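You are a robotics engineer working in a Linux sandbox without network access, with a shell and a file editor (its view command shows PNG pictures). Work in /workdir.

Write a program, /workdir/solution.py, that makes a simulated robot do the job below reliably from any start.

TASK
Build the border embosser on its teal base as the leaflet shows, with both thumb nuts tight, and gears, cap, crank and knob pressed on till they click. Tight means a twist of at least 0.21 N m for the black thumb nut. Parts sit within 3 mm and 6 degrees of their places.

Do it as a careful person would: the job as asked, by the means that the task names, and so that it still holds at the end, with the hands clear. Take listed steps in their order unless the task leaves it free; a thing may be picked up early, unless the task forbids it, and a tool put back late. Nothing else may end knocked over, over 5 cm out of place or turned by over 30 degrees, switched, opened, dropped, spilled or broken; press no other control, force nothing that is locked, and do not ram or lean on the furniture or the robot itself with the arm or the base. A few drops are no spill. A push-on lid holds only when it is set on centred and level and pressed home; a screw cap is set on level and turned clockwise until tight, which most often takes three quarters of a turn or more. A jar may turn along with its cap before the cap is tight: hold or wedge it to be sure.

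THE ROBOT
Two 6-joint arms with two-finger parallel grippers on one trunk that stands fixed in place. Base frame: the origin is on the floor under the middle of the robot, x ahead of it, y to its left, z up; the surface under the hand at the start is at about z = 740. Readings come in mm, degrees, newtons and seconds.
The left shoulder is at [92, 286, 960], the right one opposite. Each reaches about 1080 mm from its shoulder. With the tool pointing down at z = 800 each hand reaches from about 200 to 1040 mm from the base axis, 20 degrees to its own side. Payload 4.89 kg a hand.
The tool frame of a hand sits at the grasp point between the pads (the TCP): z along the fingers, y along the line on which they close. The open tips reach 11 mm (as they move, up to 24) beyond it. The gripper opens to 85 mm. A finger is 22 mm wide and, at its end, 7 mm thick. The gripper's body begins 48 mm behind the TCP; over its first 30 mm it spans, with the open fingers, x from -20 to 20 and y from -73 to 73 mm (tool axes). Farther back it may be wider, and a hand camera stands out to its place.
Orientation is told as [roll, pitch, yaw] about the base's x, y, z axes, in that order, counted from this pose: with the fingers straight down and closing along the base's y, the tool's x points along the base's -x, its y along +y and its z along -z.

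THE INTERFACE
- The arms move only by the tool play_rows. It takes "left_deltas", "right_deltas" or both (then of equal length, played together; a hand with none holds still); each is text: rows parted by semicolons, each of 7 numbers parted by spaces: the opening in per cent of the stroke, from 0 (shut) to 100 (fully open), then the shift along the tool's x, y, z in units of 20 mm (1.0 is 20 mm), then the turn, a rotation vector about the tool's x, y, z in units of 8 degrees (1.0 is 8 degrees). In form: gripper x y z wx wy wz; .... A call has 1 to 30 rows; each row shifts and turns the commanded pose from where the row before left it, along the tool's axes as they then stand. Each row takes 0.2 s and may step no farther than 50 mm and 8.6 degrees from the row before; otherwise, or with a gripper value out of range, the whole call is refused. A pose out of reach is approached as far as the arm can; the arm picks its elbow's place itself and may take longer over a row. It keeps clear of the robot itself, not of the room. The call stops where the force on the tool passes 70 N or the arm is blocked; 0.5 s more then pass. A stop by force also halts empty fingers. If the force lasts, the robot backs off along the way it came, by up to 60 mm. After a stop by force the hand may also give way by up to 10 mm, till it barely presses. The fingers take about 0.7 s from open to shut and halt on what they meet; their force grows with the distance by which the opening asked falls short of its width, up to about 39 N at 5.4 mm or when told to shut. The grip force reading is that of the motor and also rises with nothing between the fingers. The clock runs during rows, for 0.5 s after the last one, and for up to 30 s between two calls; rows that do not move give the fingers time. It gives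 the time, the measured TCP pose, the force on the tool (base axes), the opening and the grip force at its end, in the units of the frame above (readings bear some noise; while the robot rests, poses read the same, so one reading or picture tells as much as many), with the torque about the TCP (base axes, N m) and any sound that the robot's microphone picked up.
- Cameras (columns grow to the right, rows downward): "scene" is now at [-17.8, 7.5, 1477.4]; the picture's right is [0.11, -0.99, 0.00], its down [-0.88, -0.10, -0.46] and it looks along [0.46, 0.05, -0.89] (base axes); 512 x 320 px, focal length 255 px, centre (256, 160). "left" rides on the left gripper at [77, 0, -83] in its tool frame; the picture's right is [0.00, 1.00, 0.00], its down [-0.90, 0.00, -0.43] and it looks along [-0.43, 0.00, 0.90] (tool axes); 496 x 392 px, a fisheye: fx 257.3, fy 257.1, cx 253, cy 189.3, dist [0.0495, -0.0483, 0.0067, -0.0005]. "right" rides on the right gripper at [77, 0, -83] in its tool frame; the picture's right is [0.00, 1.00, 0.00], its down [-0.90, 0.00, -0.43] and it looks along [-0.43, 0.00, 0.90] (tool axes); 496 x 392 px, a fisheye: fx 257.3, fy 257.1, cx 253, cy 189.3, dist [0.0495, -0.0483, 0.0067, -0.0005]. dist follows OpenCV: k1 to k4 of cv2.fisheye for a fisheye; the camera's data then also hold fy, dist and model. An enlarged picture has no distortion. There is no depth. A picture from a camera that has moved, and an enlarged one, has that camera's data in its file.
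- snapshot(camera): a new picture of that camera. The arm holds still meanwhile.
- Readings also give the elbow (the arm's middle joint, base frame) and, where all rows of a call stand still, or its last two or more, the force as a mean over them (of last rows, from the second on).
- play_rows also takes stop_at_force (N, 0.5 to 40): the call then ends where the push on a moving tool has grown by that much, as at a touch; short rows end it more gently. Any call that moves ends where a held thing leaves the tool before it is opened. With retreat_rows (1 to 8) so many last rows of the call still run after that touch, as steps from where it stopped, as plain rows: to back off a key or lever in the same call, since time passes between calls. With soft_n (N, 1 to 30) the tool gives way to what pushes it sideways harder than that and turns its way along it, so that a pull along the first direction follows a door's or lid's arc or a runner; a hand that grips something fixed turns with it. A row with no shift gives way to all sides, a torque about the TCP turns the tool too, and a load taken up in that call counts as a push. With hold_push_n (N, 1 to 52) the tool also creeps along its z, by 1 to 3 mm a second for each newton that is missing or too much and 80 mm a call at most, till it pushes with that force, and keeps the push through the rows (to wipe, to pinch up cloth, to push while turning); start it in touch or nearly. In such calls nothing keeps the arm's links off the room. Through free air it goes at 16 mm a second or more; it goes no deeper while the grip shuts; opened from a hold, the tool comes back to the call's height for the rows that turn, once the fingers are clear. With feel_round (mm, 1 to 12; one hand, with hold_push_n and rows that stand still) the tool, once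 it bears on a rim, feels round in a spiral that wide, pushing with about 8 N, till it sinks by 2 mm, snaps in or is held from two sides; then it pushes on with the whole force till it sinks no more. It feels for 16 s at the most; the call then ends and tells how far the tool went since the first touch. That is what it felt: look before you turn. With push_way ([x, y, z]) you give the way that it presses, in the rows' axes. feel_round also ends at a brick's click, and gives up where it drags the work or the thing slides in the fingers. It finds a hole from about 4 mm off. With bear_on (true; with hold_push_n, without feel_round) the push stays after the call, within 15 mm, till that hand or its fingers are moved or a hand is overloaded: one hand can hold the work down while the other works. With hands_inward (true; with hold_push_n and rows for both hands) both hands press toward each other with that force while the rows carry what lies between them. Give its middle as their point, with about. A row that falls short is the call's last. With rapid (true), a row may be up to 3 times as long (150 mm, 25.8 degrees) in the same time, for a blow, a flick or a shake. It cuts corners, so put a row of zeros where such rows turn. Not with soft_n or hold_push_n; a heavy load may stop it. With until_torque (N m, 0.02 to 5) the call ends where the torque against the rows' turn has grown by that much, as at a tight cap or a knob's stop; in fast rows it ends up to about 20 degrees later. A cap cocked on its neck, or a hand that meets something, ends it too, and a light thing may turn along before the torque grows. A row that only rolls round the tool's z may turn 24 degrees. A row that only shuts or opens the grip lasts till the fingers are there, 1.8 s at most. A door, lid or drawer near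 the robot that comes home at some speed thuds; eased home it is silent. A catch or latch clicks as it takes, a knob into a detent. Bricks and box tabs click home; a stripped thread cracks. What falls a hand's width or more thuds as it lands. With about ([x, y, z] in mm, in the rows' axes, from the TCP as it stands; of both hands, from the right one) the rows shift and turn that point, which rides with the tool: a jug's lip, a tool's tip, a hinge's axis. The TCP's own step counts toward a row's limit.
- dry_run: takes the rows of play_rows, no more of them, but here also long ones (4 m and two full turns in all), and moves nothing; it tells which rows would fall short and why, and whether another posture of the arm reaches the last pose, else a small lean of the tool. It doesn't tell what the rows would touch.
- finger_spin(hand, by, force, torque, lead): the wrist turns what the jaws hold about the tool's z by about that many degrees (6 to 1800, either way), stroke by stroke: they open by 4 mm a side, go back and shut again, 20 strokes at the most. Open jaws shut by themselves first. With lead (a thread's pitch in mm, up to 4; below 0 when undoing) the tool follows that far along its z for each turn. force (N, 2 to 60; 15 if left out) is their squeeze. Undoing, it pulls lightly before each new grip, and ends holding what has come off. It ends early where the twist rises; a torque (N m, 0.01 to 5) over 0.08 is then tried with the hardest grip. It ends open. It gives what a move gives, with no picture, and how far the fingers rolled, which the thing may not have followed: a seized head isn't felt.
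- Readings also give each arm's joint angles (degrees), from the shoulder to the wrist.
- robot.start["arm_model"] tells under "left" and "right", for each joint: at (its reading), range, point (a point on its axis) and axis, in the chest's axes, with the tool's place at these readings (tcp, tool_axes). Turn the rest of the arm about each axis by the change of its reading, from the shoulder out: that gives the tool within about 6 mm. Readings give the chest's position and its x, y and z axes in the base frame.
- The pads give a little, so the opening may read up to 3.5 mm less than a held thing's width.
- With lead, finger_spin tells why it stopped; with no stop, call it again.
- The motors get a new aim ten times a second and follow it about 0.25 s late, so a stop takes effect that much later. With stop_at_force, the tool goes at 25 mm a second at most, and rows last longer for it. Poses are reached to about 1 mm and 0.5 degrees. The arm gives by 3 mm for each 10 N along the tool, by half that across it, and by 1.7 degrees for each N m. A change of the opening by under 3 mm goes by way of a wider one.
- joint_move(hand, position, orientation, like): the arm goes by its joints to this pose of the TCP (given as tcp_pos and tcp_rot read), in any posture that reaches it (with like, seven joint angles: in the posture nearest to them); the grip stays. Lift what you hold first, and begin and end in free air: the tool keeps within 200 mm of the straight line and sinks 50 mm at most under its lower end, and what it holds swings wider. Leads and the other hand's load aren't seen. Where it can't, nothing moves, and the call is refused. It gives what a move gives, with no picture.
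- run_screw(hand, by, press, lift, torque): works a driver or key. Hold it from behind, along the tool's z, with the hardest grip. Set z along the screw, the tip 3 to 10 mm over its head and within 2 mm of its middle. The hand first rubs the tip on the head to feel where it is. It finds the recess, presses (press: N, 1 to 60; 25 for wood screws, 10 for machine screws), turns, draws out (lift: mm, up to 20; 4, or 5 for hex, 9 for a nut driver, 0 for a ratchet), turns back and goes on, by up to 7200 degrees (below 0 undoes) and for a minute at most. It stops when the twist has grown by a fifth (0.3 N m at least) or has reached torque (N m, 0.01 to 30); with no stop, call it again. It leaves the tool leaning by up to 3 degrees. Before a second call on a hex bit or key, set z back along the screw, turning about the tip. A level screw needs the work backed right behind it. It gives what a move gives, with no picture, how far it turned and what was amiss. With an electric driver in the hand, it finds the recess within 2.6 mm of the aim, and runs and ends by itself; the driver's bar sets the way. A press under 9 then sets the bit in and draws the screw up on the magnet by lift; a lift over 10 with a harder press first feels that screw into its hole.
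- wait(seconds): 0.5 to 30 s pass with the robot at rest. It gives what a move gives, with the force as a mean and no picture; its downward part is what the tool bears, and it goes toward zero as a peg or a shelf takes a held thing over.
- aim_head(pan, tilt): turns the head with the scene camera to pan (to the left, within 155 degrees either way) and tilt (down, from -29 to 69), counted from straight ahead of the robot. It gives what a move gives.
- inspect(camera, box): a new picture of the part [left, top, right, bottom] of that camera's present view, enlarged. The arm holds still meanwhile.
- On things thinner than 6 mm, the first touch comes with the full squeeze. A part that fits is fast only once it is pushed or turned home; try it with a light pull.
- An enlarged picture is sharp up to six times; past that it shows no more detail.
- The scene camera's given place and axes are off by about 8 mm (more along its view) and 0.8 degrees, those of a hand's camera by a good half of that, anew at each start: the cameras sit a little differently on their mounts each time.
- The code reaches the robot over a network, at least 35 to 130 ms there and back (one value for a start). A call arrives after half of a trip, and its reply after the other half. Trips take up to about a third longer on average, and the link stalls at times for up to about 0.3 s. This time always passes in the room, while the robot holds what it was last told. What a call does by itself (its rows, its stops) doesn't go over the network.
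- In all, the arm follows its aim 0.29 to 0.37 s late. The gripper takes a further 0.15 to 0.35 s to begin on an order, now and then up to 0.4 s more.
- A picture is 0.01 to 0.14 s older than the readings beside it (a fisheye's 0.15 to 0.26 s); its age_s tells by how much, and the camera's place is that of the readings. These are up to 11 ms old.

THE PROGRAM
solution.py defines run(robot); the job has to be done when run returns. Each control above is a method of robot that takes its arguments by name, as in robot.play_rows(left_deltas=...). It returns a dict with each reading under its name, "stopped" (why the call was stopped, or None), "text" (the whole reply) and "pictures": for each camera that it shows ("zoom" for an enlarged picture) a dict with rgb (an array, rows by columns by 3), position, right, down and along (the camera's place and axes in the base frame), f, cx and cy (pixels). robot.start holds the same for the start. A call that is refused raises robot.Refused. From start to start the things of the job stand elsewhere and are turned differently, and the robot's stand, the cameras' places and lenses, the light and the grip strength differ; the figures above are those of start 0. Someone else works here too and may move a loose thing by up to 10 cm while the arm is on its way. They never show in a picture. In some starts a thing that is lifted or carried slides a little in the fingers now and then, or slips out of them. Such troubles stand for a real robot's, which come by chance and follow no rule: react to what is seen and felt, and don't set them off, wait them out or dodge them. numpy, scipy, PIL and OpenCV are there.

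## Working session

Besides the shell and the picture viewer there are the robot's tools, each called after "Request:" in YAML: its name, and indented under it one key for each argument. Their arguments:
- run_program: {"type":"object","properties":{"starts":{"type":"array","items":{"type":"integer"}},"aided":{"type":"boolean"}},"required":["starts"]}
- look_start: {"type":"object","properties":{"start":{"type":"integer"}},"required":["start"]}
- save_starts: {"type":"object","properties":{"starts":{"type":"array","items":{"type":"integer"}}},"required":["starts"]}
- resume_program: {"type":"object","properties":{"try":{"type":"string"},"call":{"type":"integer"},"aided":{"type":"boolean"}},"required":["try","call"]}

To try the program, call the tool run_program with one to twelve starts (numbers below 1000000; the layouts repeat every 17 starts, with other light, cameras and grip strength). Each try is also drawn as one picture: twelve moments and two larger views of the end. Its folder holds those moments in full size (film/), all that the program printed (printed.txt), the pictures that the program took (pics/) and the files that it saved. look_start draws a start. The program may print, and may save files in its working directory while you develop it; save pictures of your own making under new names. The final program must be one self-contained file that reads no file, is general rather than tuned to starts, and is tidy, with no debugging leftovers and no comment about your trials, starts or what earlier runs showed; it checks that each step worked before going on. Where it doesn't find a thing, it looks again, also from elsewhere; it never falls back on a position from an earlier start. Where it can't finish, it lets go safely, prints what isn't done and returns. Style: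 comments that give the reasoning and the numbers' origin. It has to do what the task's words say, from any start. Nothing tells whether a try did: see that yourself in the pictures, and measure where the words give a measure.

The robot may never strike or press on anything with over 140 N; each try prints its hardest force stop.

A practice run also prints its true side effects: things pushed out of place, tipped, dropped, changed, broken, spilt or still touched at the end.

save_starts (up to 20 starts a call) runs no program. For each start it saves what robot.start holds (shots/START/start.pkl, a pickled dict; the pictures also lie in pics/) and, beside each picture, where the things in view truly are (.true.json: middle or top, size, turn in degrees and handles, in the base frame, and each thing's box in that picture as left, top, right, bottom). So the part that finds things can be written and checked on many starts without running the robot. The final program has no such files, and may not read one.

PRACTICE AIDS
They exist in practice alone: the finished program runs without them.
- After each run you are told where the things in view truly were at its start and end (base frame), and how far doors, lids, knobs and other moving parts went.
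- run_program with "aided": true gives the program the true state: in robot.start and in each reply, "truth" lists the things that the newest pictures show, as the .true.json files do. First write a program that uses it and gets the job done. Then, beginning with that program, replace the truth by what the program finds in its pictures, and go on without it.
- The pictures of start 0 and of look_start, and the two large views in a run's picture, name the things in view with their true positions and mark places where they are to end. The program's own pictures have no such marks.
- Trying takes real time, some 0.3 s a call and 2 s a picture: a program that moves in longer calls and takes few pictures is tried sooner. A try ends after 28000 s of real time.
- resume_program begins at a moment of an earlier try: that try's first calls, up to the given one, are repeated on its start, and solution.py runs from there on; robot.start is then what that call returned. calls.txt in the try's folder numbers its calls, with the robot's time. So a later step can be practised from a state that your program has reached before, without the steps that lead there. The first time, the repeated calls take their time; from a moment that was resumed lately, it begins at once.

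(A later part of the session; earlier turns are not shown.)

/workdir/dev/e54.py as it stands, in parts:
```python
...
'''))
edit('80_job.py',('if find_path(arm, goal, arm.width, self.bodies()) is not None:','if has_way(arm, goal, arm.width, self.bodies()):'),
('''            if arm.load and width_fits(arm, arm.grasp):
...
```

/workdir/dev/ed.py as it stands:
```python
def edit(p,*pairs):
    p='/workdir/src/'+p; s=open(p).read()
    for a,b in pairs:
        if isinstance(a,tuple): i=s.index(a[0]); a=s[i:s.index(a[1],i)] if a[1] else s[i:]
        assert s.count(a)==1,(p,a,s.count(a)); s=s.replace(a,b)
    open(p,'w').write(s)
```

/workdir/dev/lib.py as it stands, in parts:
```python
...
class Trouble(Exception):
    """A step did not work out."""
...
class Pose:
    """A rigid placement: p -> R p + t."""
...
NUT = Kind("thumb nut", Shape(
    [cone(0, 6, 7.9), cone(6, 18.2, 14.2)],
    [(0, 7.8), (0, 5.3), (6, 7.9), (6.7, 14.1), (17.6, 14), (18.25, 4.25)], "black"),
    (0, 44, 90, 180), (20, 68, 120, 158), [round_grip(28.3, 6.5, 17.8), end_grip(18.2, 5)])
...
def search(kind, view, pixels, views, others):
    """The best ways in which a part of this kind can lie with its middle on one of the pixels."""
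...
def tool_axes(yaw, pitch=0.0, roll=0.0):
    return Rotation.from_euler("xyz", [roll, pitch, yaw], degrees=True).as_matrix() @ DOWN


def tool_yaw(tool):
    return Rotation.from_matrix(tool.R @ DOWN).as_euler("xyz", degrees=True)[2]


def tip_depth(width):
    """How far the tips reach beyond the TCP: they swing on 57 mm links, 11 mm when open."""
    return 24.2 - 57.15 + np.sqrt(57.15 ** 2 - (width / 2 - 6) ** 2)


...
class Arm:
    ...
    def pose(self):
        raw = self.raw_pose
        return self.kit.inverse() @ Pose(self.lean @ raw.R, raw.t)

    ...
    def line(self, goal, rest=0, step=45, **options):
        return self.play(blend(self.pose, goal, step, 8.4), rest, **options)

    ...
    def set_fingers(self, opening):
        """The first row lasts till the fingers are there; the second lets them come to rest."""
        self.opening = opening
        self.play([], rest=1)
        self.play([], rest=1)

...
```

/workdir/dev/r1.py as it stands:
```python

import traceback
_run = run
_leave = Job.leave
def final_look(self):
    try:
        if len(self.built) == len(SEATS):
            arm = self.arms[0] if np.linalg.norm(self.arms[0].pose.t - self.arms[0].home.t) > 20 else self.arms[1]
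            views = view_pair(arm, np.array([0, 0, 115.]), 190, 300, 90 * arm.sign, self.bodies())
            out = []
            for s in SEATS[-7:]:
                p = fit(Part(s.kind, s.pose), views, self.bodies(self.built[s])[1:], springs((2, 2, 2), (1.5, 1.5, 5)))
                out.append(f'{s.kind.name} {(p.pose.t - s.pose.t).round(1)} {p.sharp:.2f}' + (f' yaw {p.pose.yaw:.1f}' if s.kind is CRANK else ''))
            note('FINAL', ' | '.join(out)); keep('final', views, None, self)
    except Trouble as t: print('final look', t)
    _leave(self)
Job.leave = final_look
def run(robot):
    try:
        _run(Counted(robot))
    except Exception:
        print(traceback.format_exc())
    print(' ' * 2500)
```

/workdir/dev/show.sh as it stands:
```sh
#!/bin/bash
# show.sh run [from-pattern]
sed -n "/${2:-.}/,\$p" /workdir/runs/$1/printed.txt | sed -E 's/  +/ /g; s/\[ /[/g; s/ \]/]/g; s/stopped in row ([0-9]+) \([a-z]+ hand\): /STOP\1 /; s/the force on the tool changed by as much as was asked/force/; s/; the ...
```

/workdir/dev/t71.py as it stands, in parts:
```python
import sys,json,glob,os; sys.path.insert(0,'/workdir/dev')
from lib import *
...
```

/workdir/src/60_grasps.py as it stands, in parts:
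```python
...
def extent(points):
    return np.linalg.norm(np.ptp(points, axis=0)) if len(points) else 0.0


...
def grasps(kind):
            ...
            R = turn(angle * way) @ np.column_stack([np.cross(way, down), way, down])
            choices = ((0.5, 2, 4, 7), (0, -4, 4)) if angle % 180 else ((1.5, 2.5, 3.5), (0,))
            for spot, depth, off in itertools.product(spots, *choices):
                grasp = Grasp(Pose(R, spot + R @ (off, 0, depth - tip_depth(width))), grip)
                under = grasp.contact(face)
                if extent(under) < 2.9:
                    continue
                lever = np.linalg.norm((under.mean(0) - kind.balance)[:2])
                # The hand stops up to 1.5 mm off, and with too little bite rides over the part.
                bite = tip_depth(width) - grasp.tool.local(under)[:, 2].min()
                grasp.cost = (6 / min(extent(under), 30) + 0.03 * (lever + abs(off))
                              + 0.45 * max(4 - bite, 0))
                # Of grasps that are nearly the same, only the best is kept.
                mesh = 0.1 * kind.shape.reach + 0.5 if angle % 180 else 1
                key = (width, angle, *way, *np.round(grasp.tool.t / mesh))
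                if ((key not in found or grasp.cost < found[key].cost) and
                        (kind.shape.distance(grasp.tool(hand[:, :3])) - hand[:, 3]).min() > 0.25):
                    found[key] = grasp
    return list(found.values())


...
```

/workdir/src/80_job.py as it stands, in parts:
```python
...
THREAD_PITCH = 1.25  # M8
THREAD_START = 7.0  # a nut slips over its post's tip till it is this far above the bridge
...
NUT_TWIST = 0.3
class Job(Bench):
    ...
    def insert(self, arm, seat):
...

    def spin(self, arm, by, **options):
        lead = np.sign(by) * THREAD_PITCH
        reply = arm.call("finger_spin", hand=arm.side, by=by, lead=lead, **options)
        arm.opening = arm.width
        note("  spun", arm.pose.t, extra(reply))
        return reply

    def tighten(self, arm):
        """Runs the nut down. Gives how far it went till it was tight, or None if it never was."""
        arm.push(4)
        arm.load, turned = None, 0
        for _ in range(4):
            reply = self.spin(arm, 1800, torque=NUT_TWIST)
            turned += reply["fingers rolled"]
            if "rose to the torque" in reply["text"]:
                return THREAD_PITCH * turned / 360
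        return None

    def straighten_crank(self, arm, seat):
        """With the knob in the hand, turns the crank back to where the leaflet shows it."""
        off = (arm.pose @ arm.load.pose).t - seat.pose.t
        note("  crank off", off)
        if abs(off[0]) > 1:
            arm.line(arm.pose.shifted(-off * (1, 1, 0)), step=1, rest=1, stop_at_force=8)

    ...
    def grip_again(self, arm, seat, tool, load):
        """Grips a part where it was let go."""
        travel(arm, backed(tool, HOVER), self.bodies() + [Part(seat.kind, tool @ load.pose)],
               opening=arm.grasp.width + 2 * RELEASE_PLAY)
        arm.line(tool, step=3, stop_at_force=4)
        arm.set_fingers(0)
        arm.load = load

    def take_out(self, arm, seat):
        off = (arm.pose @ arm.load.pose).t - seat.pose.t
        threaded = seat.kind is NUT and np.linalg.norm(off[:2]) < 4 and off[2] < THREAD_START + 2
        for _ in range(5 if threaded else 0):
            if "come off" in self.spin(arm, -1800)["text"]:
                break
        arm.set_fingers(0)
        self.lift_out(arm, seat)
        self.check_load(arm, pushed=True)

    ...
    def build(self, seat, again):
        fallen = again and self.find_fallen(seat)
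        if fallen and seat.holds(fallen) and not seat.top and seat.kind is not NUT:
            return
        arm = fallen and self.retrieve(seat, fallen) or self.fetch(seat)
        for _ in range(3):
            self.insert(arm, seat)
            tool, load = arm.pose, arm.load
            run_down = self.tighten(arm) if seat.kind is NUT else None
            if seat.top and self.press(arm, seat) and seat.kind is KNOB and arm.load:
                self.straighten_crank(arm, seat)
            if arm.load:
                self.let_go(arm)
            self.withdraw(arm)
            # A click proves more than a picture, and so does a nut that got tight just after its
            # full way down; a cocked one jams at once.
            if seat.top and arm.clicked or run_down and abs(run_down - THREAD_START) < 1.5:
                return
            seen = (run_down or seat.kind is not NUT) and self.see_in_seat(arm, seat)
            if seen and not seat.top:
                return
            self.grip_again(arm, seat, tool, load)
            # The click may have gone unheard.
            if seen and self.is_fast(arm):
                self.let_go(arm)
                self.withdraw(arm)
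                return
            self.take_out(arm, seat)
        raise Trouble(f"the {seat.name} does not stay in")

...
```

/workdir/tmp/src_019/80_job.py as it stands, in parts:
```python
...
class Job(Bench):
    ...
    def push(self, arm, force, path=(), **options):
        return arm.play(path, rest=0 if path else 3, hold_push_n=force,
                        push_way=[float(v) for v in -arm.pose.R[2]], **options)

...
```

```bash
cd /workdir && dev/show.sh 030_start135 'step 9' 170 | sed -n '1,22p'; echo ....; dev/show.sh 030_start135 'step 10' 170 | sed -n '1,48p' | grep -v 'marks\|base \[\|in seat\|fallen'; echo; dev/show.sh 030_start139 'step 12' 170 | sed -n '1,50p' | grep -v 'marks\|base \['
```

```text
 1162 k57 === step 9 left bush in the bridge after call 402
 1177 k58 examined bush [-195.61 203.87 7.55] 0 [('bush', array([0.21, 0.34, -0.05]), 0, 0.92, 0.84)]
 1178 k58 plan left True 20.8 0 11.5 5 4.04
 1182 k58 hover [-0.01 -0.19 0.01] 0.96
 STOP 418 play_rows {} STOP1 the force on the tool passed its limit at 70 N (the readings are from after the stop) (rebased)
 1187 k59 gripped 20.8 0.1 33.9 [-0.87 -0.06 -2.31] [-0.2 0. 0.8]
left bush in the bridge: the fingers missed the bush
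 1190 k59 look round [-194.43 202.83 107.55]
 1207 k60 marks 117 123
 1207 k60 base [0.49 0.07 -0.] -0.02
 1214 k61 in seat [-0.36 -0.06 9.33] 0.96 0.19 0.02 -69.7
 1214 k62 fallen []
 1231 k63 examined bush [-198.5 201.8 7.5] 0 [('bush', array([-0.27, -0.16, 0.01]), 0, 0.87, 0.84)]
 1235 k63 plan right True 20.8 0 10.5 5 3.64
 1240 k63 hover [-0.07 -0.07 0.01] 0.97
 1244 k64 gripped 20.8 19.9 43.8 [0.19 -0.08 -0.53] [-0.3 -0.3 -0.2]
 1247 k64 in hand [-0.23 -0.35 -0.16] 0.05 0.95 0.99 19.9
 1252 k65 sighted brass roller [0.42 -0.71 0.] 0.92
 1256 k66 in hand [0.02 0.16 -0.04] 0.04 0.95 0.98 19.9
 1258 k67 gate 50.0 [-0.2 0.16 0.22] [-0.1 -0.8 -0.2]
 1272 k67 gate 9 [-0.08 -0.45 0.32] [0.4 -0.3 -0.6]
 1284 k67 in hand [0.04 0.13 0.02] -0.01 0.9 0.83 19.9
....
 1294 k69 === step 10 right bush in the bridge after call 487
 1304 k70 examined bush [-172.77 -263.21 18.59] 0 [('bush', array([0.53, 0.46, 0.85]), 1, 0.91, 0.85)]
 1305 k70 plan left True 20.8 0 10.5 5 4.84
 1310 k70 hover [-0.67 -0.18 -0.04] 0.96
 STOP 503 play_rows {} STOP1 the held thing left the tool (rebased)
 1317 k71 gripped 20.8 0.1 34.2 [-1.14 0.76 -2.38] [-1.1 0.5 0.8]
right bush in the bridge: the fingers missed the bush
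 1321 k71 look round [-174.18 -262.87 119.55]
 1360 k75 examined bush [-178.66 -273.33 18.51] 0 [('bush', array([0.15, 0.06, 1.06]), 1, 0.94, 0.92)]
 1361 k75 plan left True 20.8 0 10.5 5 3.86
 1365 k75 hover [-0.35 0.38 0.02] 0.94
 1371 k76 gripped 20.8 0.0 35.4 [0.73 -0.17 -2.13] [-0.9 0.6 4.7]
right bush in the bridge: the fingers missed the bush
 1375 k76 look round [-179.48 -269.87 117.95]
 1407 k80 examined bush [-177.64 -274.2 18.52] 0 [('bush', array([0.37, 0.29, 2.25]), 1, 0.94, 0.89)]
 1410 k80 plan left True 20.8 0 10.5 5 4.01
 1414 k80 hover [-0.77 -0.75 -0.06] 0.93
 1419 k81 gripped 20.8 0.0 35.5 [0.43 0.81 0.87] [-1.1 -0.9 0.2]
right bush in the bridge: the fingers missed the bush
 1424 k81 look round [-179.58 -273.27 116.35]
 1455 k85 examined bush [-157.1 -298.5 18.5] 0 [('bush', array([0.09, -0.42, -0.05]), 0, 0.84, 0.93)]
 1456 k85 plan left True 20.8 0 10.5 5 3.7
 1460 k85 hover [-0.08 0.32 0.02] 0.87
 1466 k86 gripped 20.8 20.1 43.9 [-0.01 0.98 -0.65] [0.5 1.2 0.1]
 1470 k86 in hand [0.06 -0.5 0.05] 0.08 0.96 0.9 20.1
 1474 k87 sighted black roller [-1.13 0.25 -0.] 0.86
 1478 k88 in hand [-0.08 -0.44 -0.07] -0.03 0.94 0.96 20.1
 1480 k89 gate 41.0 [-0.3 0.22 0.19] [0.5 -0.2 -0.3]
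 1487 k89 gate 9 [-0.13 0.47 0.49] [0.3 -0.6 -0.8]
 1502 k89 felt [0.97 0.27 0.29]
 1508 k89 in hand [0.08 -0.82 0.07] 0.07 0.95 0.84 20.1
 1508 k90 seated? [0.87 0.13 0.22] 0.18
 1514 k91 === step 11 left thumb nut after call 667
 1524 k92 examined thumb nut [-214.63 94.2 9.09] 0 [('thumb nut', array([0.15, -0.2 , 0.06]), 0, 0.91, 1.0)]
 1524 k92 plan left True 28.3 0 6.61 5 1.43

 1773 k100 === step 12 right thumb nut after call 718
 1783 k101 examined thumb nut [85.31 -35.08 10.17] 19 [('thumb nut', array([0.55, 0.23, 0.75]), 17, 0.87, 0.88)]
 1785 k101 plan right True 28.3 0 9.84 5 2.53
 1789 k101 hover [-0.02 0.1 0.03] 0.88
 1795 k102 gripped 28.3 27.1 42.4 [-0.26 0.42 -0.23] [0.7 0.2 0.2]
 1800 k102 in hand SLID [-1.49 -0.14 2.09] -0.12 0.91 0.99 27.1
 1805 k103 in hand [-0.08 -0.18 -0.2] -0.12 0.9 0.99 27.1
 1807 k104 gate 12.0 [-0.05 0.2 0.02] [-0.3 0.3 -0.1]
 1816 k104 in hand [-0.22 -0.19 -0.28] -0.27 0.9 0.99 27.1
 1816 k105 seated? [0.65 0.81 -1.] 0.36
 1900 k105 spun [-0.19 -69.7 129.41] fingers rolled: 1050.0 | strokes: 7
 1974 k105 spun [0.21 -69.6 127.91] fingers rolled: 900.0 | strokes: 6
 STOP 748 finger_spin {'hand': 'right', 'by': 1800, 'lead': np.float64(1.25), 'torque': 0.3} the grip shut on nothing
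 2009 k105 spun [0.21 -70.1 130.71] fingers rolled: 180.0 | strokes: 2 | stopped: the grip shut on nothing
 STOP 749 finger_spin {'hand': 'right', 'by': 1800, 'lead': np.float64(1.25), 'torque': 0.3} the jaws are shut, and hold nothing
 2013 k105 spun [0.21 -69.9 130.71] fingers rolled: 0.0 | strokes: 0 | stopped: the jaws are shut, and hold nothing
 STOP 759 finger_spin {'hand': 'right', 'by': -1800, 'lead': np.float64(-1.25)} the jaws are shut, and hold nothing
 2029 k105 spun [-0.69 -69.5 130.91] fingers rolled: 0.0 | strokes: 0 | stopped: the jaws are shut, and hold nothing
 STOP 760 finger_spin {'hand': 'right', 'by': -1800, 'lead': np.float64(-1.25)} the jaws are shut, and hold nothing
 2034 k105 spun [-0.69 -69.5 130.91] fingers rolled: 0.0 | strokes: 0 | stopped: the jaws are shut, and hold nothing
 STOP 761 finger_spin {'hand': 'right', 'by': -1800, 'lead': np.float64(-1.25)} the jaws are shut, and hold nothing
 2038 k105 spun [-0.69 -69.5 130.91] fingers rolled: 0.0 | strokes: 0 | stopped: the jaws are shut, and hold nothing
 STOP 762 finger_spin {'hand': 'right', 'by': -1800, 'lead': np.float64(-1.25)} the jaws are shut, and hold nothing
 2042 k105 spun [-0.69 -69.5 130.91] fingers rolled: 0.0 | strokes: 0 | stopped: the jaws are shut, and hold nothing
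 STOP 763 finger_spin {'hand': 'right', 'by': -1800, 'lead': np.float64(-1.25)} the jaws are shut, and hold nothing
 2047 k105 spun [-0.69 -69.5 130.91] fingers rolled: 0.0 | strokes: 0 | stopped: the jaws are shut, and hold nothing
right thumb nut: the thumb nut has left the grip
 2053 k105 look round [-1.09 -69.71 158.11]
 2072 k107 in seat [-0.21 0.16 0.19] 0.78 0.91 0.94 172.23
 2072 k108 fallen [(array([-0.26, -69.89, 98.29]), 1, np.float64(0.91), 172)]
 2074 k108 retrieve (True, np.float64(1.5607647398062072))
 2077 k108 hover [-0.4 -0.06 -0.01] 0.93
 2084 k109 gripped 28.3 27.2 42.6 [-0.66 -0.08 -0.27] [-0.9 1.3 0.3]
 2185 k109 spun [-0.49 -70.1 125.21] fingers rolled: -870.0 | strokes: 6
 2260 k109 spun [-0.29 -69.6 128.01] fingers rolled: -720.0 | strokes: 5
 STOP 805 finger_spin {'hand': 'right', 'by': -1800, 'lead': np.float64(-1.25)} it has come off its thread and is still held
 2333 k109 spun [0.01 -69.6 136.01] fingers rolled: -720.0 | strokes: 5 | stopped: it has come off its thread and is still held
 2340 k109 in hand [0.26 0.04 0.38] -0.05 0.81 0.97 27.3
 2348 k110 in hand [0.15 -0.23 0.37] -0.11 0.82 0.94 27.3
 2353 k111 gate 12.0 [-0.37 -0.17 -0.56] [-1.1 -0.5 2.9]
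 2388 k111 felt [-1.67 -0.77 7.94]
 2393 k111 in hand [-0.56 -0.54 -0.11] 0.25 0.86 0.98 27.3
 2393 k112 seated? [-0.93 -0.32 1.04] 0.3
 2474 k112 spun [-0.19 -70.6 127.41] fingers rolled: 1050.0 | strokes: 7
 2547 k112 spun [-0.09 -70.3 125.11] fingers rolled: 900.0 | strokes: 6
 2592 k112 spun [0.31 -70.2 124.71] fingers rolled: 251.0 | strokes: 4 | stopped: the twist at the wrist rose to the torque asked for
 2594 k112 === step 13 orange gear after call 825
 2601 k113 examined orange gear [-215.68 -130.95 7.99] 0 [('orange gear', array([-0.01, 0.01, 0.04]), 0, 0.92, 0.81)]
```

```bash
cd /workdir && python - <<'E'
import glob,re,collections,numpy as np
rows=[]
for d in sorted(glob.glob('runs/02[3478]*')+glob.glob('runs/030*')):
    L=[re.sub(r'\s+',' ',l).replace('[ ','[').replace(' ]',']').strip() for l in open(d+'/printed.txt')]
    plan=None;kind=None
    for i,l in enumerate(L):
        if ' examined ' in l: kind=l.split(' examined ')[1].split(' [')[0]; ex=l.split(' examined ')[1].split("[(")[0]
        if ' plan ' in l: plan=l.split(' plan ')[1].split()
        if ' gripped ' in l and plan:
            m=re.search(r'gripped (\S+) (\S+) (\S+) \[(.*?)\] \[(.*?)\]',l)
            w,a=float(m[1]),float(m[2]); off=[float(x) for x in m[4].split()]
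            rows.append((kind,plan[1],w,int(plan[3]),round(float(plan[4]),1),a,off,d[5:],ex,plan[0]))
c=collections.defaultdict(list)
for r in rows:
    if r[3]==0: c[r[0],r[2],r[4]].append(r)
for k in sorted(c):
    R=c[k]; miss=[r for r in R if not -3.7<r[5]-r[2]<2]
    if len(R)>3 or miss: print(k,len(R),'z %.2f+-%.2f'%(np.mean([r[6][2] for r in R]),np.std([r[6][2] for r in R])),[(r[7],r[5],r[6][2],r[9]) for r in miss])
print([(r[0],r[2:5],r[7],r[5],r[6][2]) for r in rows if r[3] and not -3.7<r[5]-r[2]<2], sum(r[3]>0 for r in rows))
E
grep -h calibrated runs/030_start135/printed.txt | sed 's/  */ /g'; sed -n 28,42p src/60_grasps.py; sed -n 62,92p src/60_grasps.py
```

```text
('black roller', 7.7, 69.5) 29 z 0.02+-0.52 []
('brass roller', 7.7, 64.8) 35 z -0.03+-0.56 []
('bridge', 38.0, 3.5) 19 z -0.04+-0.51 []
('bridge', 38.0, 4.0) 12 z 0.15+-0.50 []
('bridge', 38.0, 6.5) 9 z -0.59+-1.49 [('023_start109', 0.0, -4.61, 'right')]
('bush', 20.8, 9.5) 85 z -0.09+-0.50 [('030_start139', 0.1, 0.17, 'right')]
('bush', 20.8, 10.5) 79 z -0.09+-0.59 [('027_start118', 0.0, -0.14, 'left'), ('030_start135', 0.1, -2.38, 'left'), ('030_start135', 0.0, -2.13, 'left'), ('030_start135', 0.0, 0.87, 'left')]
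('bush', 20.8, 11.5) 6 z -0.18+-0.96 [('030_start135', 0.1, -2.31, 'left')]
('cap', 15.8, 3.5) 33 z -0.07+-0.56 []
('crank', 17.7, 7.4) 14 z 0.11+-0.50 []
('crank', 17.7, 8.4) 10 z 0.27+-0.36 []
('crank', 17.7, 9.4) 8 z -0.21+-0.45 []
('guide', 11.9, 19.6) 9 z 0.03+-0.61 []
('guide', 11.9, 24.4) 10 z -0.13+-0.34 []
('guide', 29.8, 19.6) 49 z -0.07+-0.51 []
('guide', 29.8, 25.4) 5 z -0.14+-0.39 []
('knob', 21.9, 23.5) 18 z 0.11+-0.34 []
('knob', 21.9, 24.0) 17 z -0.24+-0.67 []
('orange gear', 17.6, 10.5) 37 z -0.22+-0.47 [('027_start123', 0.0, 0.91, 'right')]
('spacer', 17.7, 12.8) 15 z -0.11+-0.39 []
('spacer', 17.7, 19.9) 40 z -0.16+-0.55 []
('spacer', 17.7, 20.9) 19 z -0.00+-0.50 []
('thumb nut', 28.3, 6.6) 60 z 0.04+-0.55 []
('thumb nut', 28.3, 9.8) 9 z -0.05+-0.35 []
('yellow gear', 17.6, 10.5) 40 z -0.16+-0.35 [('024_start116', 0.0, 0.34, 'left'), ('030_start140', 0.2, -0.25, 'left')]
[('guide', (29.8, 90, -15.8), '023_start109', 0.0, -2.22), ('guide', (29.8, 90, -15.8), '023_start109', 0.3, -1.7), ('guide', (29.8, 90, -15.8), '023_start109', 0.3, -1.08)] 134
 36 k0 calibrated left 7 [0.28 0.16 0.15 0.17 0.11 0.16 0.12] [476.45 -20.21 741.05] [ 0.04 -0. -0.05] [ 6.24 -4.06 -10.84 -0.23 -0.28 0.22]
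 94 k0 calibrated right 7 [0.17 0.17 0.16 0.23 0.18 0.2 0.22] [476.54 -20.13 740.02] [ 0.03 -0.03 -0.02] [-2.71 -3.33 5.77 -0.05 -0.31 -0.26]
@cache
def grasps(kind):
    """The ways to hold a part. The longer the line on which it meets the pads, the less it can
    swivel between them."""
    found = {}
    for grip in kind.grips:
        closing, width, lo, hi = grip
        face, spots = face_of(grip), face_of(grip, (14, 14, np.clip((hi[2] - lo[2]) / 7, 1.5, 9)))
        if closing is not None:
            ways = [closing, -closing]
        else:
            ways = [turn(a * Z) @ Y for a in (range(0, 360, 30) if kind.period else [0])]
        hand, down = hand_balls(width + 1.4, True), -X if closing is Z else -Z
        for way, angle in itertools.product(ways, range(-165, 181, 15)):
            if closing is Z and not kind.period and angle:
    return list(found.values())


def alike(kind, pose):
    """The poses in which the part fills the same room."""
    R = pose.R
    if not kind.period and 3 < pose.tilt < 177:
        level = unit(np.cross(Z, pose.axis))
        R = np.column_stack([np.cross(level, pose.axis), level, pose.axis])
    poses = [Pose(R @ turn(a * Z), pose.t) for a in range(0, 360, kind.period or 15)]
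    if kind.reversible:
        poses += [p @ Pose(turn(180 * Y), kind.shape.height * Z) for p in poses]
    return poses


def backed(tool, by):
    return tool.shifted(-by * tool.axis)


LEVELS = FIXTURES[:3]
HOVER = 70.0  # from this far back the hand camera has the grasp in the middle of its picture
RELEASE_PLAY = 3.0


def gap_costs(gaps, least, weight):
    return np.where(gaps < least, np.inf, weight / np.maximum(gaps, least))


def first_costs(options, poses, play, bodies):
    """For each grasp and pose of the part, what the tool's tilt and the room at its tips cost."""
    R, t = stacked([grasp.tool for grasp in options])
```

```bash
cd /workdir/dev && cat > /tmp/e.py <<'E'
import sys; sys.path.insert(0,'/workdir/dev')
from ed import edit
edit('60_grasps.py',
('''                # The hand stops up to 1.5 mm off, and with too little bite rides over the part.
''','''                # The hand stops up to 1.5 mm off, and with too little bite rides over the part.
                # A flange or a hub, taken from above, is 6 mm high; the tips should use all of it.
'''),
('''                grasp.cost = (6 / min(extent(under), 30) + 0.03 * (lever + abs(off))
                              + 0.45 * max(4 - bite, 0))
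''','''                shallow = 0.45 * max(4 - bite, 0) if angle % 180 else 0.6 * max(5.5 - bite, 0)
                grasp.cost = 6 / min(extent(under), 30) + 0.03 * (lever + abs(off)) + shallow
'''))
edit('80_job.py',
(('    def tighten(self, arm):','    def straighten_crank'),
'''    def tighten(self, arm, seat):
        """Runs the nut down. Gives how far it went till it was tight, or None if it never was."""
        arm.push(4)
        arm.load, width, run_down = None, arm.grasp.width, 0
        for _ in range(5):
            reply = self.spin(arm, 1800, torque=NUT_TWIST)
            run_down += THREAD_PITCH * reply["fingers rolled"] / 360
            if "rose to the torque" in reply["text"]:
                return run_down
            # The hand may lag behind the nut, so its tips are set anew to the rim's lower edge.
            if arm.width < width + 4:
                arm.set_fingers(width + 8)
            height = max(THREAD_START - run_down, 0) + 6 + tip_depth(width)
            tool = Pose(tool_axes(tool_yaw(arm.pose)), seat.pose.t + height * Z)
            arm.line(tool, step=2, stop_at_force=4)
        return None

'''),
('''            if "come off" in self.spin(arm, -1800)["text"]:
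''','''            if self.spin(arm, -1800)["stopped"]:
'''),
('''self.tighten(arm) if''','''self.tighten(arm, seat) if'''),
('''            self.grip_again(arm, seat, tool, load)
''','''            if seat.kind is NUT:
                raise Trouble(f"the {seat.name} is not tight on the bridge")
            self.grip_again(arm, seat, tool, load)
'''))
E
python /tmp/e.py; cd /workdir; ./build.sh dev/r1.py; grep -h "spun" runs/0[23]*/printed.txt | grep -o "stopped.*" | sort | uniq -c; export OMP_NUM_THREADS=1; (timeout 550 python dev/t20.py 17 18 20 22 23 25 26 2>&1 > tmp/a.txt) & (timeout 550 python dev/t20.py 19 24 28 29 31 32 33 2>&1 > tmp/b.txt); wait; for f in tmp/a.txt tmp/b.txt; do awk '{n=gsub(/ASIDE/,""); s=gsub(/STUCK/,""); u=gsub(/NUDGE/,""); print $1,$2,"aside",n,"stuck",s,"nudge",u}' $f; done; cat tmp/a.txt tmp/b.txt | tr '|' '\n' | grep -v ASIDE | grep ' s0 ' | sed -E 's/^ *[0-9]+ [0-9]+s//; s/ [lr] t[0-9]+//; s/ c[0-9.]+//' | sort | uniq -c; sed -n 1,40p dev/t20.py
```

```text
      3 stopped: it has come off its thread and is still held
      1 stopped: the grip shut on nothing
      6 stopped: the jaws are shut, and hold nothing
     81 stopped: the twist at the wrist rose to the torque asked for
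17 67s aside 3 stuck 0 nudge 0
18 31s aside 0 stuck 0 nudge 0
20 40s aside 3 stuck 0 nudge 0
22 51s aside 5 stuck 0 nudge 0
23 39s aside 2 stuck 0 nudge 0
25 37s aside 3 stuck 0 nudge 0
26 40s aside 2 stuck 0 nudge 0
19 58s aside 1 stuck 0 nudge 0
24 43s aside 4 stuck 0 nudge 0
28 49s aside 7 stuck 0 nudge 0
29 40s aside 5 stuck 0 nudge 0
31 39s aside 5 stuck 0 nudge 0
32 45s aside 3 stuck 0 nudge 0
33 44s aside 3 stuck 0 nudge 0
      5  bush w20.8 z10.5 s0 p5 
      2  bush w20.8 z9.5 s0 p5
     12  bush w20.8 z9.5 s0 p5 
      1  cap w15.8 z3.5 s0 p5
      1  cap w15.8 z3.5 s0 p5 
      2  crank w17.7 z18.2 s0 p5
      2  crank w17.7 z7.4 s0 p5
      1  crank w17.7 z8.4 s0 p5
      3  guide w11.9 z24.4 s0 p5 
      2  guide w29.8 z19.6 s0 p5 
      2  knob w21.9 z23.5 s0 p5
      1  orange gear w17.6 z10.5 s0 p5 
      7  spacer w17.7 z13.8 s0 p5 
      3  thumb nut w28.3 z6.6 s0 p5 
      1  thumb nut w28.3 z7.2 s0 p5
      1  thumb nut w28.3 z7.2 s0 p5 
      1  yellow gear w17.6 z10.5 s0 p5
      1  yellow gear w17.6 z10.5 s0 p5 
"""plan all seats offline on the detected parts"""
from geo import *
class R: pass
def job_of(n,D):
    r=R(); r.start=pickle.load(open(f'shots/{n%17}/start.pkl','rb')); b=Job(r)
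    for a in b.arms: kR,kt,a.lean,a.mount,a.bias=D[a.side]; a.kit=Pose(kR,kt)
    return b
def rehearse(b,verbose=False):
    out=[]
    for s in SEATS:
        if s in b.built: continue
        for k in range(5):
            c=[p for p in b.loose if p.kind is s.kind]
            if not c: out.append(f'{s.name}:NONE'); break
            t0=time.process_time(); pl=b.plan_for(s,c,k==0); dt=time.process_time()-t0
            if dt>8: out.append(f'({dt:.0f}s)')
            if not pl: out.append(f'{s.name}:STUCK {[(p.centre.round(),round(p.pose.tilt)) for p in c]}'); b.loose.remove(c[0]); break
            b.loose.remove(pl.part)
            d=f'{s.kind.name} {pl.arm.side[0]} t{pl.part.pose.tilt:.0f} w{pl.grasp.width} z{pl.grasp.tool.t[2]-tip_depth(pl.grasp.width):.1f} s{pl.grasp.slant} p{pl.play} c{pl.cost:.1f}'
            if pl.direct:
                if pl.cost>3.5 or verbose or k: out.append(d)
                break
            spots=free_spots(pl.arm,pl.part.centre,b.bodies())
            end=best_rest(pl.arm,s.kind,pl.grasp,spots,b.bodies())
            if s.kind is CRANK and end.tilt<1: end=resting(CRANK,end.R@turn(20*Y),end(CRANK.shape.centre),ground(end.t)+2).pose
            out.append('ASIDE '+d+f' ->t{end.tilt:.0f}'); b.loose.append(Part(s.kind,end.shifted(-2*Z))); b.loose[-1].sharp=1
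        b.built[s]=Part(s.kind,s.pose)
    return out
if __name__=='__main__':
  for n in map(int,sys.argv[1:]):
    D=load(n); b=job_of(n,D); t0=time.process_time()
    b.loose=[Part(KINDS[i],Pose(R_,t)) for i,R_,t in pickle.load(open(f'data/{n}_parts.pkl','rb'))]+[Part(BRIDGE,Pose(None,(-130,0,19)))]
    out=rehearse(b,len(sys.argv)==2)
    print(n,f'{time.process_time()-t0:.0f}s',' | '.join(out),flush=True)
```

```bash
cd /workdir/dev && cat > /tmp/e.py <<'E'
import sys; sys.path.insert(0,'/workdir/dev')
from ed import edit
edit('60_grasps.py',('else 0.6 * max(5.5','else 0.9 * max(5.5'))
edit('80_job.py',
('''    def spin(self, arm, by, **options):
''','''    def spin(self, arm, by, torque):
'''),
('lead=lead, **options)','lead=lead, torque=torque)'),
('self.spin(arm, 1800, torque=NUT_TWIST)','self.spin(arm, 1800, NUT_TWIST)'),
('self.spin(arm, -1800)["stopped"]','self.spin(arm, -1800, 2 * NUT_TWIST)["stopped"]'))
E
python /tmp/e.py; cd /workdir; cat dev/r4.py; ./build.sh dev/r1.py; export OMP_NUM_THREADS=1; (timeout 550 python dev/t20.py 17 2>&1 > tmp/a.txt; python dev/t20.py 18 >> tmp/a.txt) & (timeout 550 python dev/t20.py 28 2>&1 > tmp/b.txt; python dev/t20.py 19 >> tmp/b.txt); wait; cat tmp/a.txt tmp/b.txt | tr '|' '\n' | grep -v ASIDE | grep ' s0 ' | sed -E 's/^ *[0-9]+ [0-9]+s//; s/ [lr] t[0-9]+//' | sort | awk '{k=$0; sub(/ c[0-9.]+ *$/,"",k); c[k]=c[k]" "$NF} END{for(k in c) print k, c[k]}' | sort
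```

```text
import traceback
_run = run
_leave = Job.leave
def final_look(self):
    try:
        if len(self.built) == len(SEATS):
            arm = self.arms[0] if np.linalg.norm(self.arms[0].pose.t - self.arms[0].home.t) > 20 else self.arms[1]
            views = view_pair(arm, np.array([0, 0, 115.]), 190, 300, 90 * arm.sign, self.bodies())
            out = []
            for s in SEATS[-7:]:
                p = fit(Part(s.kind, s.pose), views, self.bodies(self.built[s])[1:], springs((2, 2, 2), (1.5, 1.5, 5)))
                out.append(f'{s.kind.name} {(p.pose.t - s.pose.t).round(1)} {p.sharp:.2f}' + (f' yaw {p.pose.yaw:.1f}' if s.kind is CRANK else ''))
            note('FINAL', ' | '.join(out)); keep('final', views, None, self)
    except Trouble as t: print('final look', t)
    _leave(self)
Job.leave = final_look
def run(robot):
    try:
        _run(Counted(robot))
    except Exception:
        print(traceback.format_exc())
    print(' ' * 2500)

# dev only: opens the fingers on the way to practise the recoveries
_travel, _r1 = travel, run
CH = {}
def travel(arm, goal, bodies, opening=None, rest=3):
    job = CH.get('job')
    if job and arm.load and len(job.built) in CH['drops']:
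        seat = SEATS[len(job.built)]; part = goal @ arm.load.pose
        if np.linalg.norm((part.t - seat.pose.t)[:2]) < 8:
            CH['drops'].remove(len(job.built)); rng = CH['rng']
            path = next(clear_paths(arm, goal, arm.width, bodies, True))
            dense = [q for a, b in zip([arm.pose] + path, path) for q in blend(a, b, 8, 8)]
            back = rng.choice([0, 0, 1, 2, 4, 7]); at = dense[max(len(dense) - 1 - back, 0)]
            _travel(arm, at, bodies)
            note('CHAOS drop', seat.name, (arm.pose @ arm.load.pose).t - seat.pose.t)
            arm.set_fingers(min(arm.width + 14, 85)); arm.set_fingers(0)
            raise Trouble('the held thing left the tool')
    _travel(arm, goal, bodies, opening, rest)
_init = Job.__init__
def init(self, robot):
    _init(self, robot); CH['job'] = self
    CH['rng'] = rng = np.random.default_rng(int(robot.start['pictures']['scene']['rgb'].sum()))
    CH['drops'] = set(int(k) for k in rng.choice([0, 1, 2, 3, 6, 7], 2, replace=False)) | set(int(k) for k in rng.choice(range(9, 18), 3, replace=False))
    note('CHAOS plan', sorted(CH['drops']))
Job.__init__ = init
 black roller w7.7 z69.5 s0 p5  c0.9 c0.9 c0.9
 brass roller w7.7 z63.8 s0 p5  c0.8 c0.9
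 brass roller w7.7 z79.4 s0 p5  c0.8 c0.8
 bridge w38 z2.0 s0 p5  c1.2 c1.2 c1.3 c1.3
 bush w20.8 z10.5 s0 p5  c5.0
 bush w20.8 z9.5 s0 p5  c2.3 c2.3 c2.4 c2.4 c2.4 c2.5 c2.5 c2.7 c3.3 c3.3 c3.4 c3.4 c3.4 c3.5 c4.7
 cap w15.8 z3.5 s0 p5  c2.2 c2.3 c2.3 c2.7
 crank w17.7 z18.2 s0 p5  c4.3
 crank w17.7 z7.4 s0 p5  c2.3 c2.5
 crank w17.7 z8.4 s0 p5  c2.3
 guide w11.9 z24.4 s0 p5  c0.9 c0.9 c1.0
 guide w29.8 z19.6 s0 p5  c0.9 c0.9 c0.9 c1.0
 guide w29.8 z25.4 s0 p5  c1.0
 knob w21.9 z23.5 s0 p5  c1.6 c1.6
 knob w21.9 z24.0 s0 p5  c1.6 c1.6
 orange gear w17.6 z10.5 s0 p5  c2.3 c2.3 c2.3 c2.3
 spacer w17.7 z13.8 s0 p5  c1.3 c1.3
 spacer w17.7 z18.9 s0 p5  c1.3
 spacer w17.7 z19.9 s0 p5  c1.3 c1.3
 spacer w17.7 z20.9 s0 p5  c1.3 c1.3 c1.3
 thumb nut w28.3 z6.6 s0 p5  c1.4 c1.4 c1.4 c1.4 c1.4 c1.6 c1.6
 thumb nut w28.3 z7.2 s0 p5  c2.8
 yellow gear w17.6 z10.5 s0 p5  c2.3 c2.4 c2.4 c2.6
```

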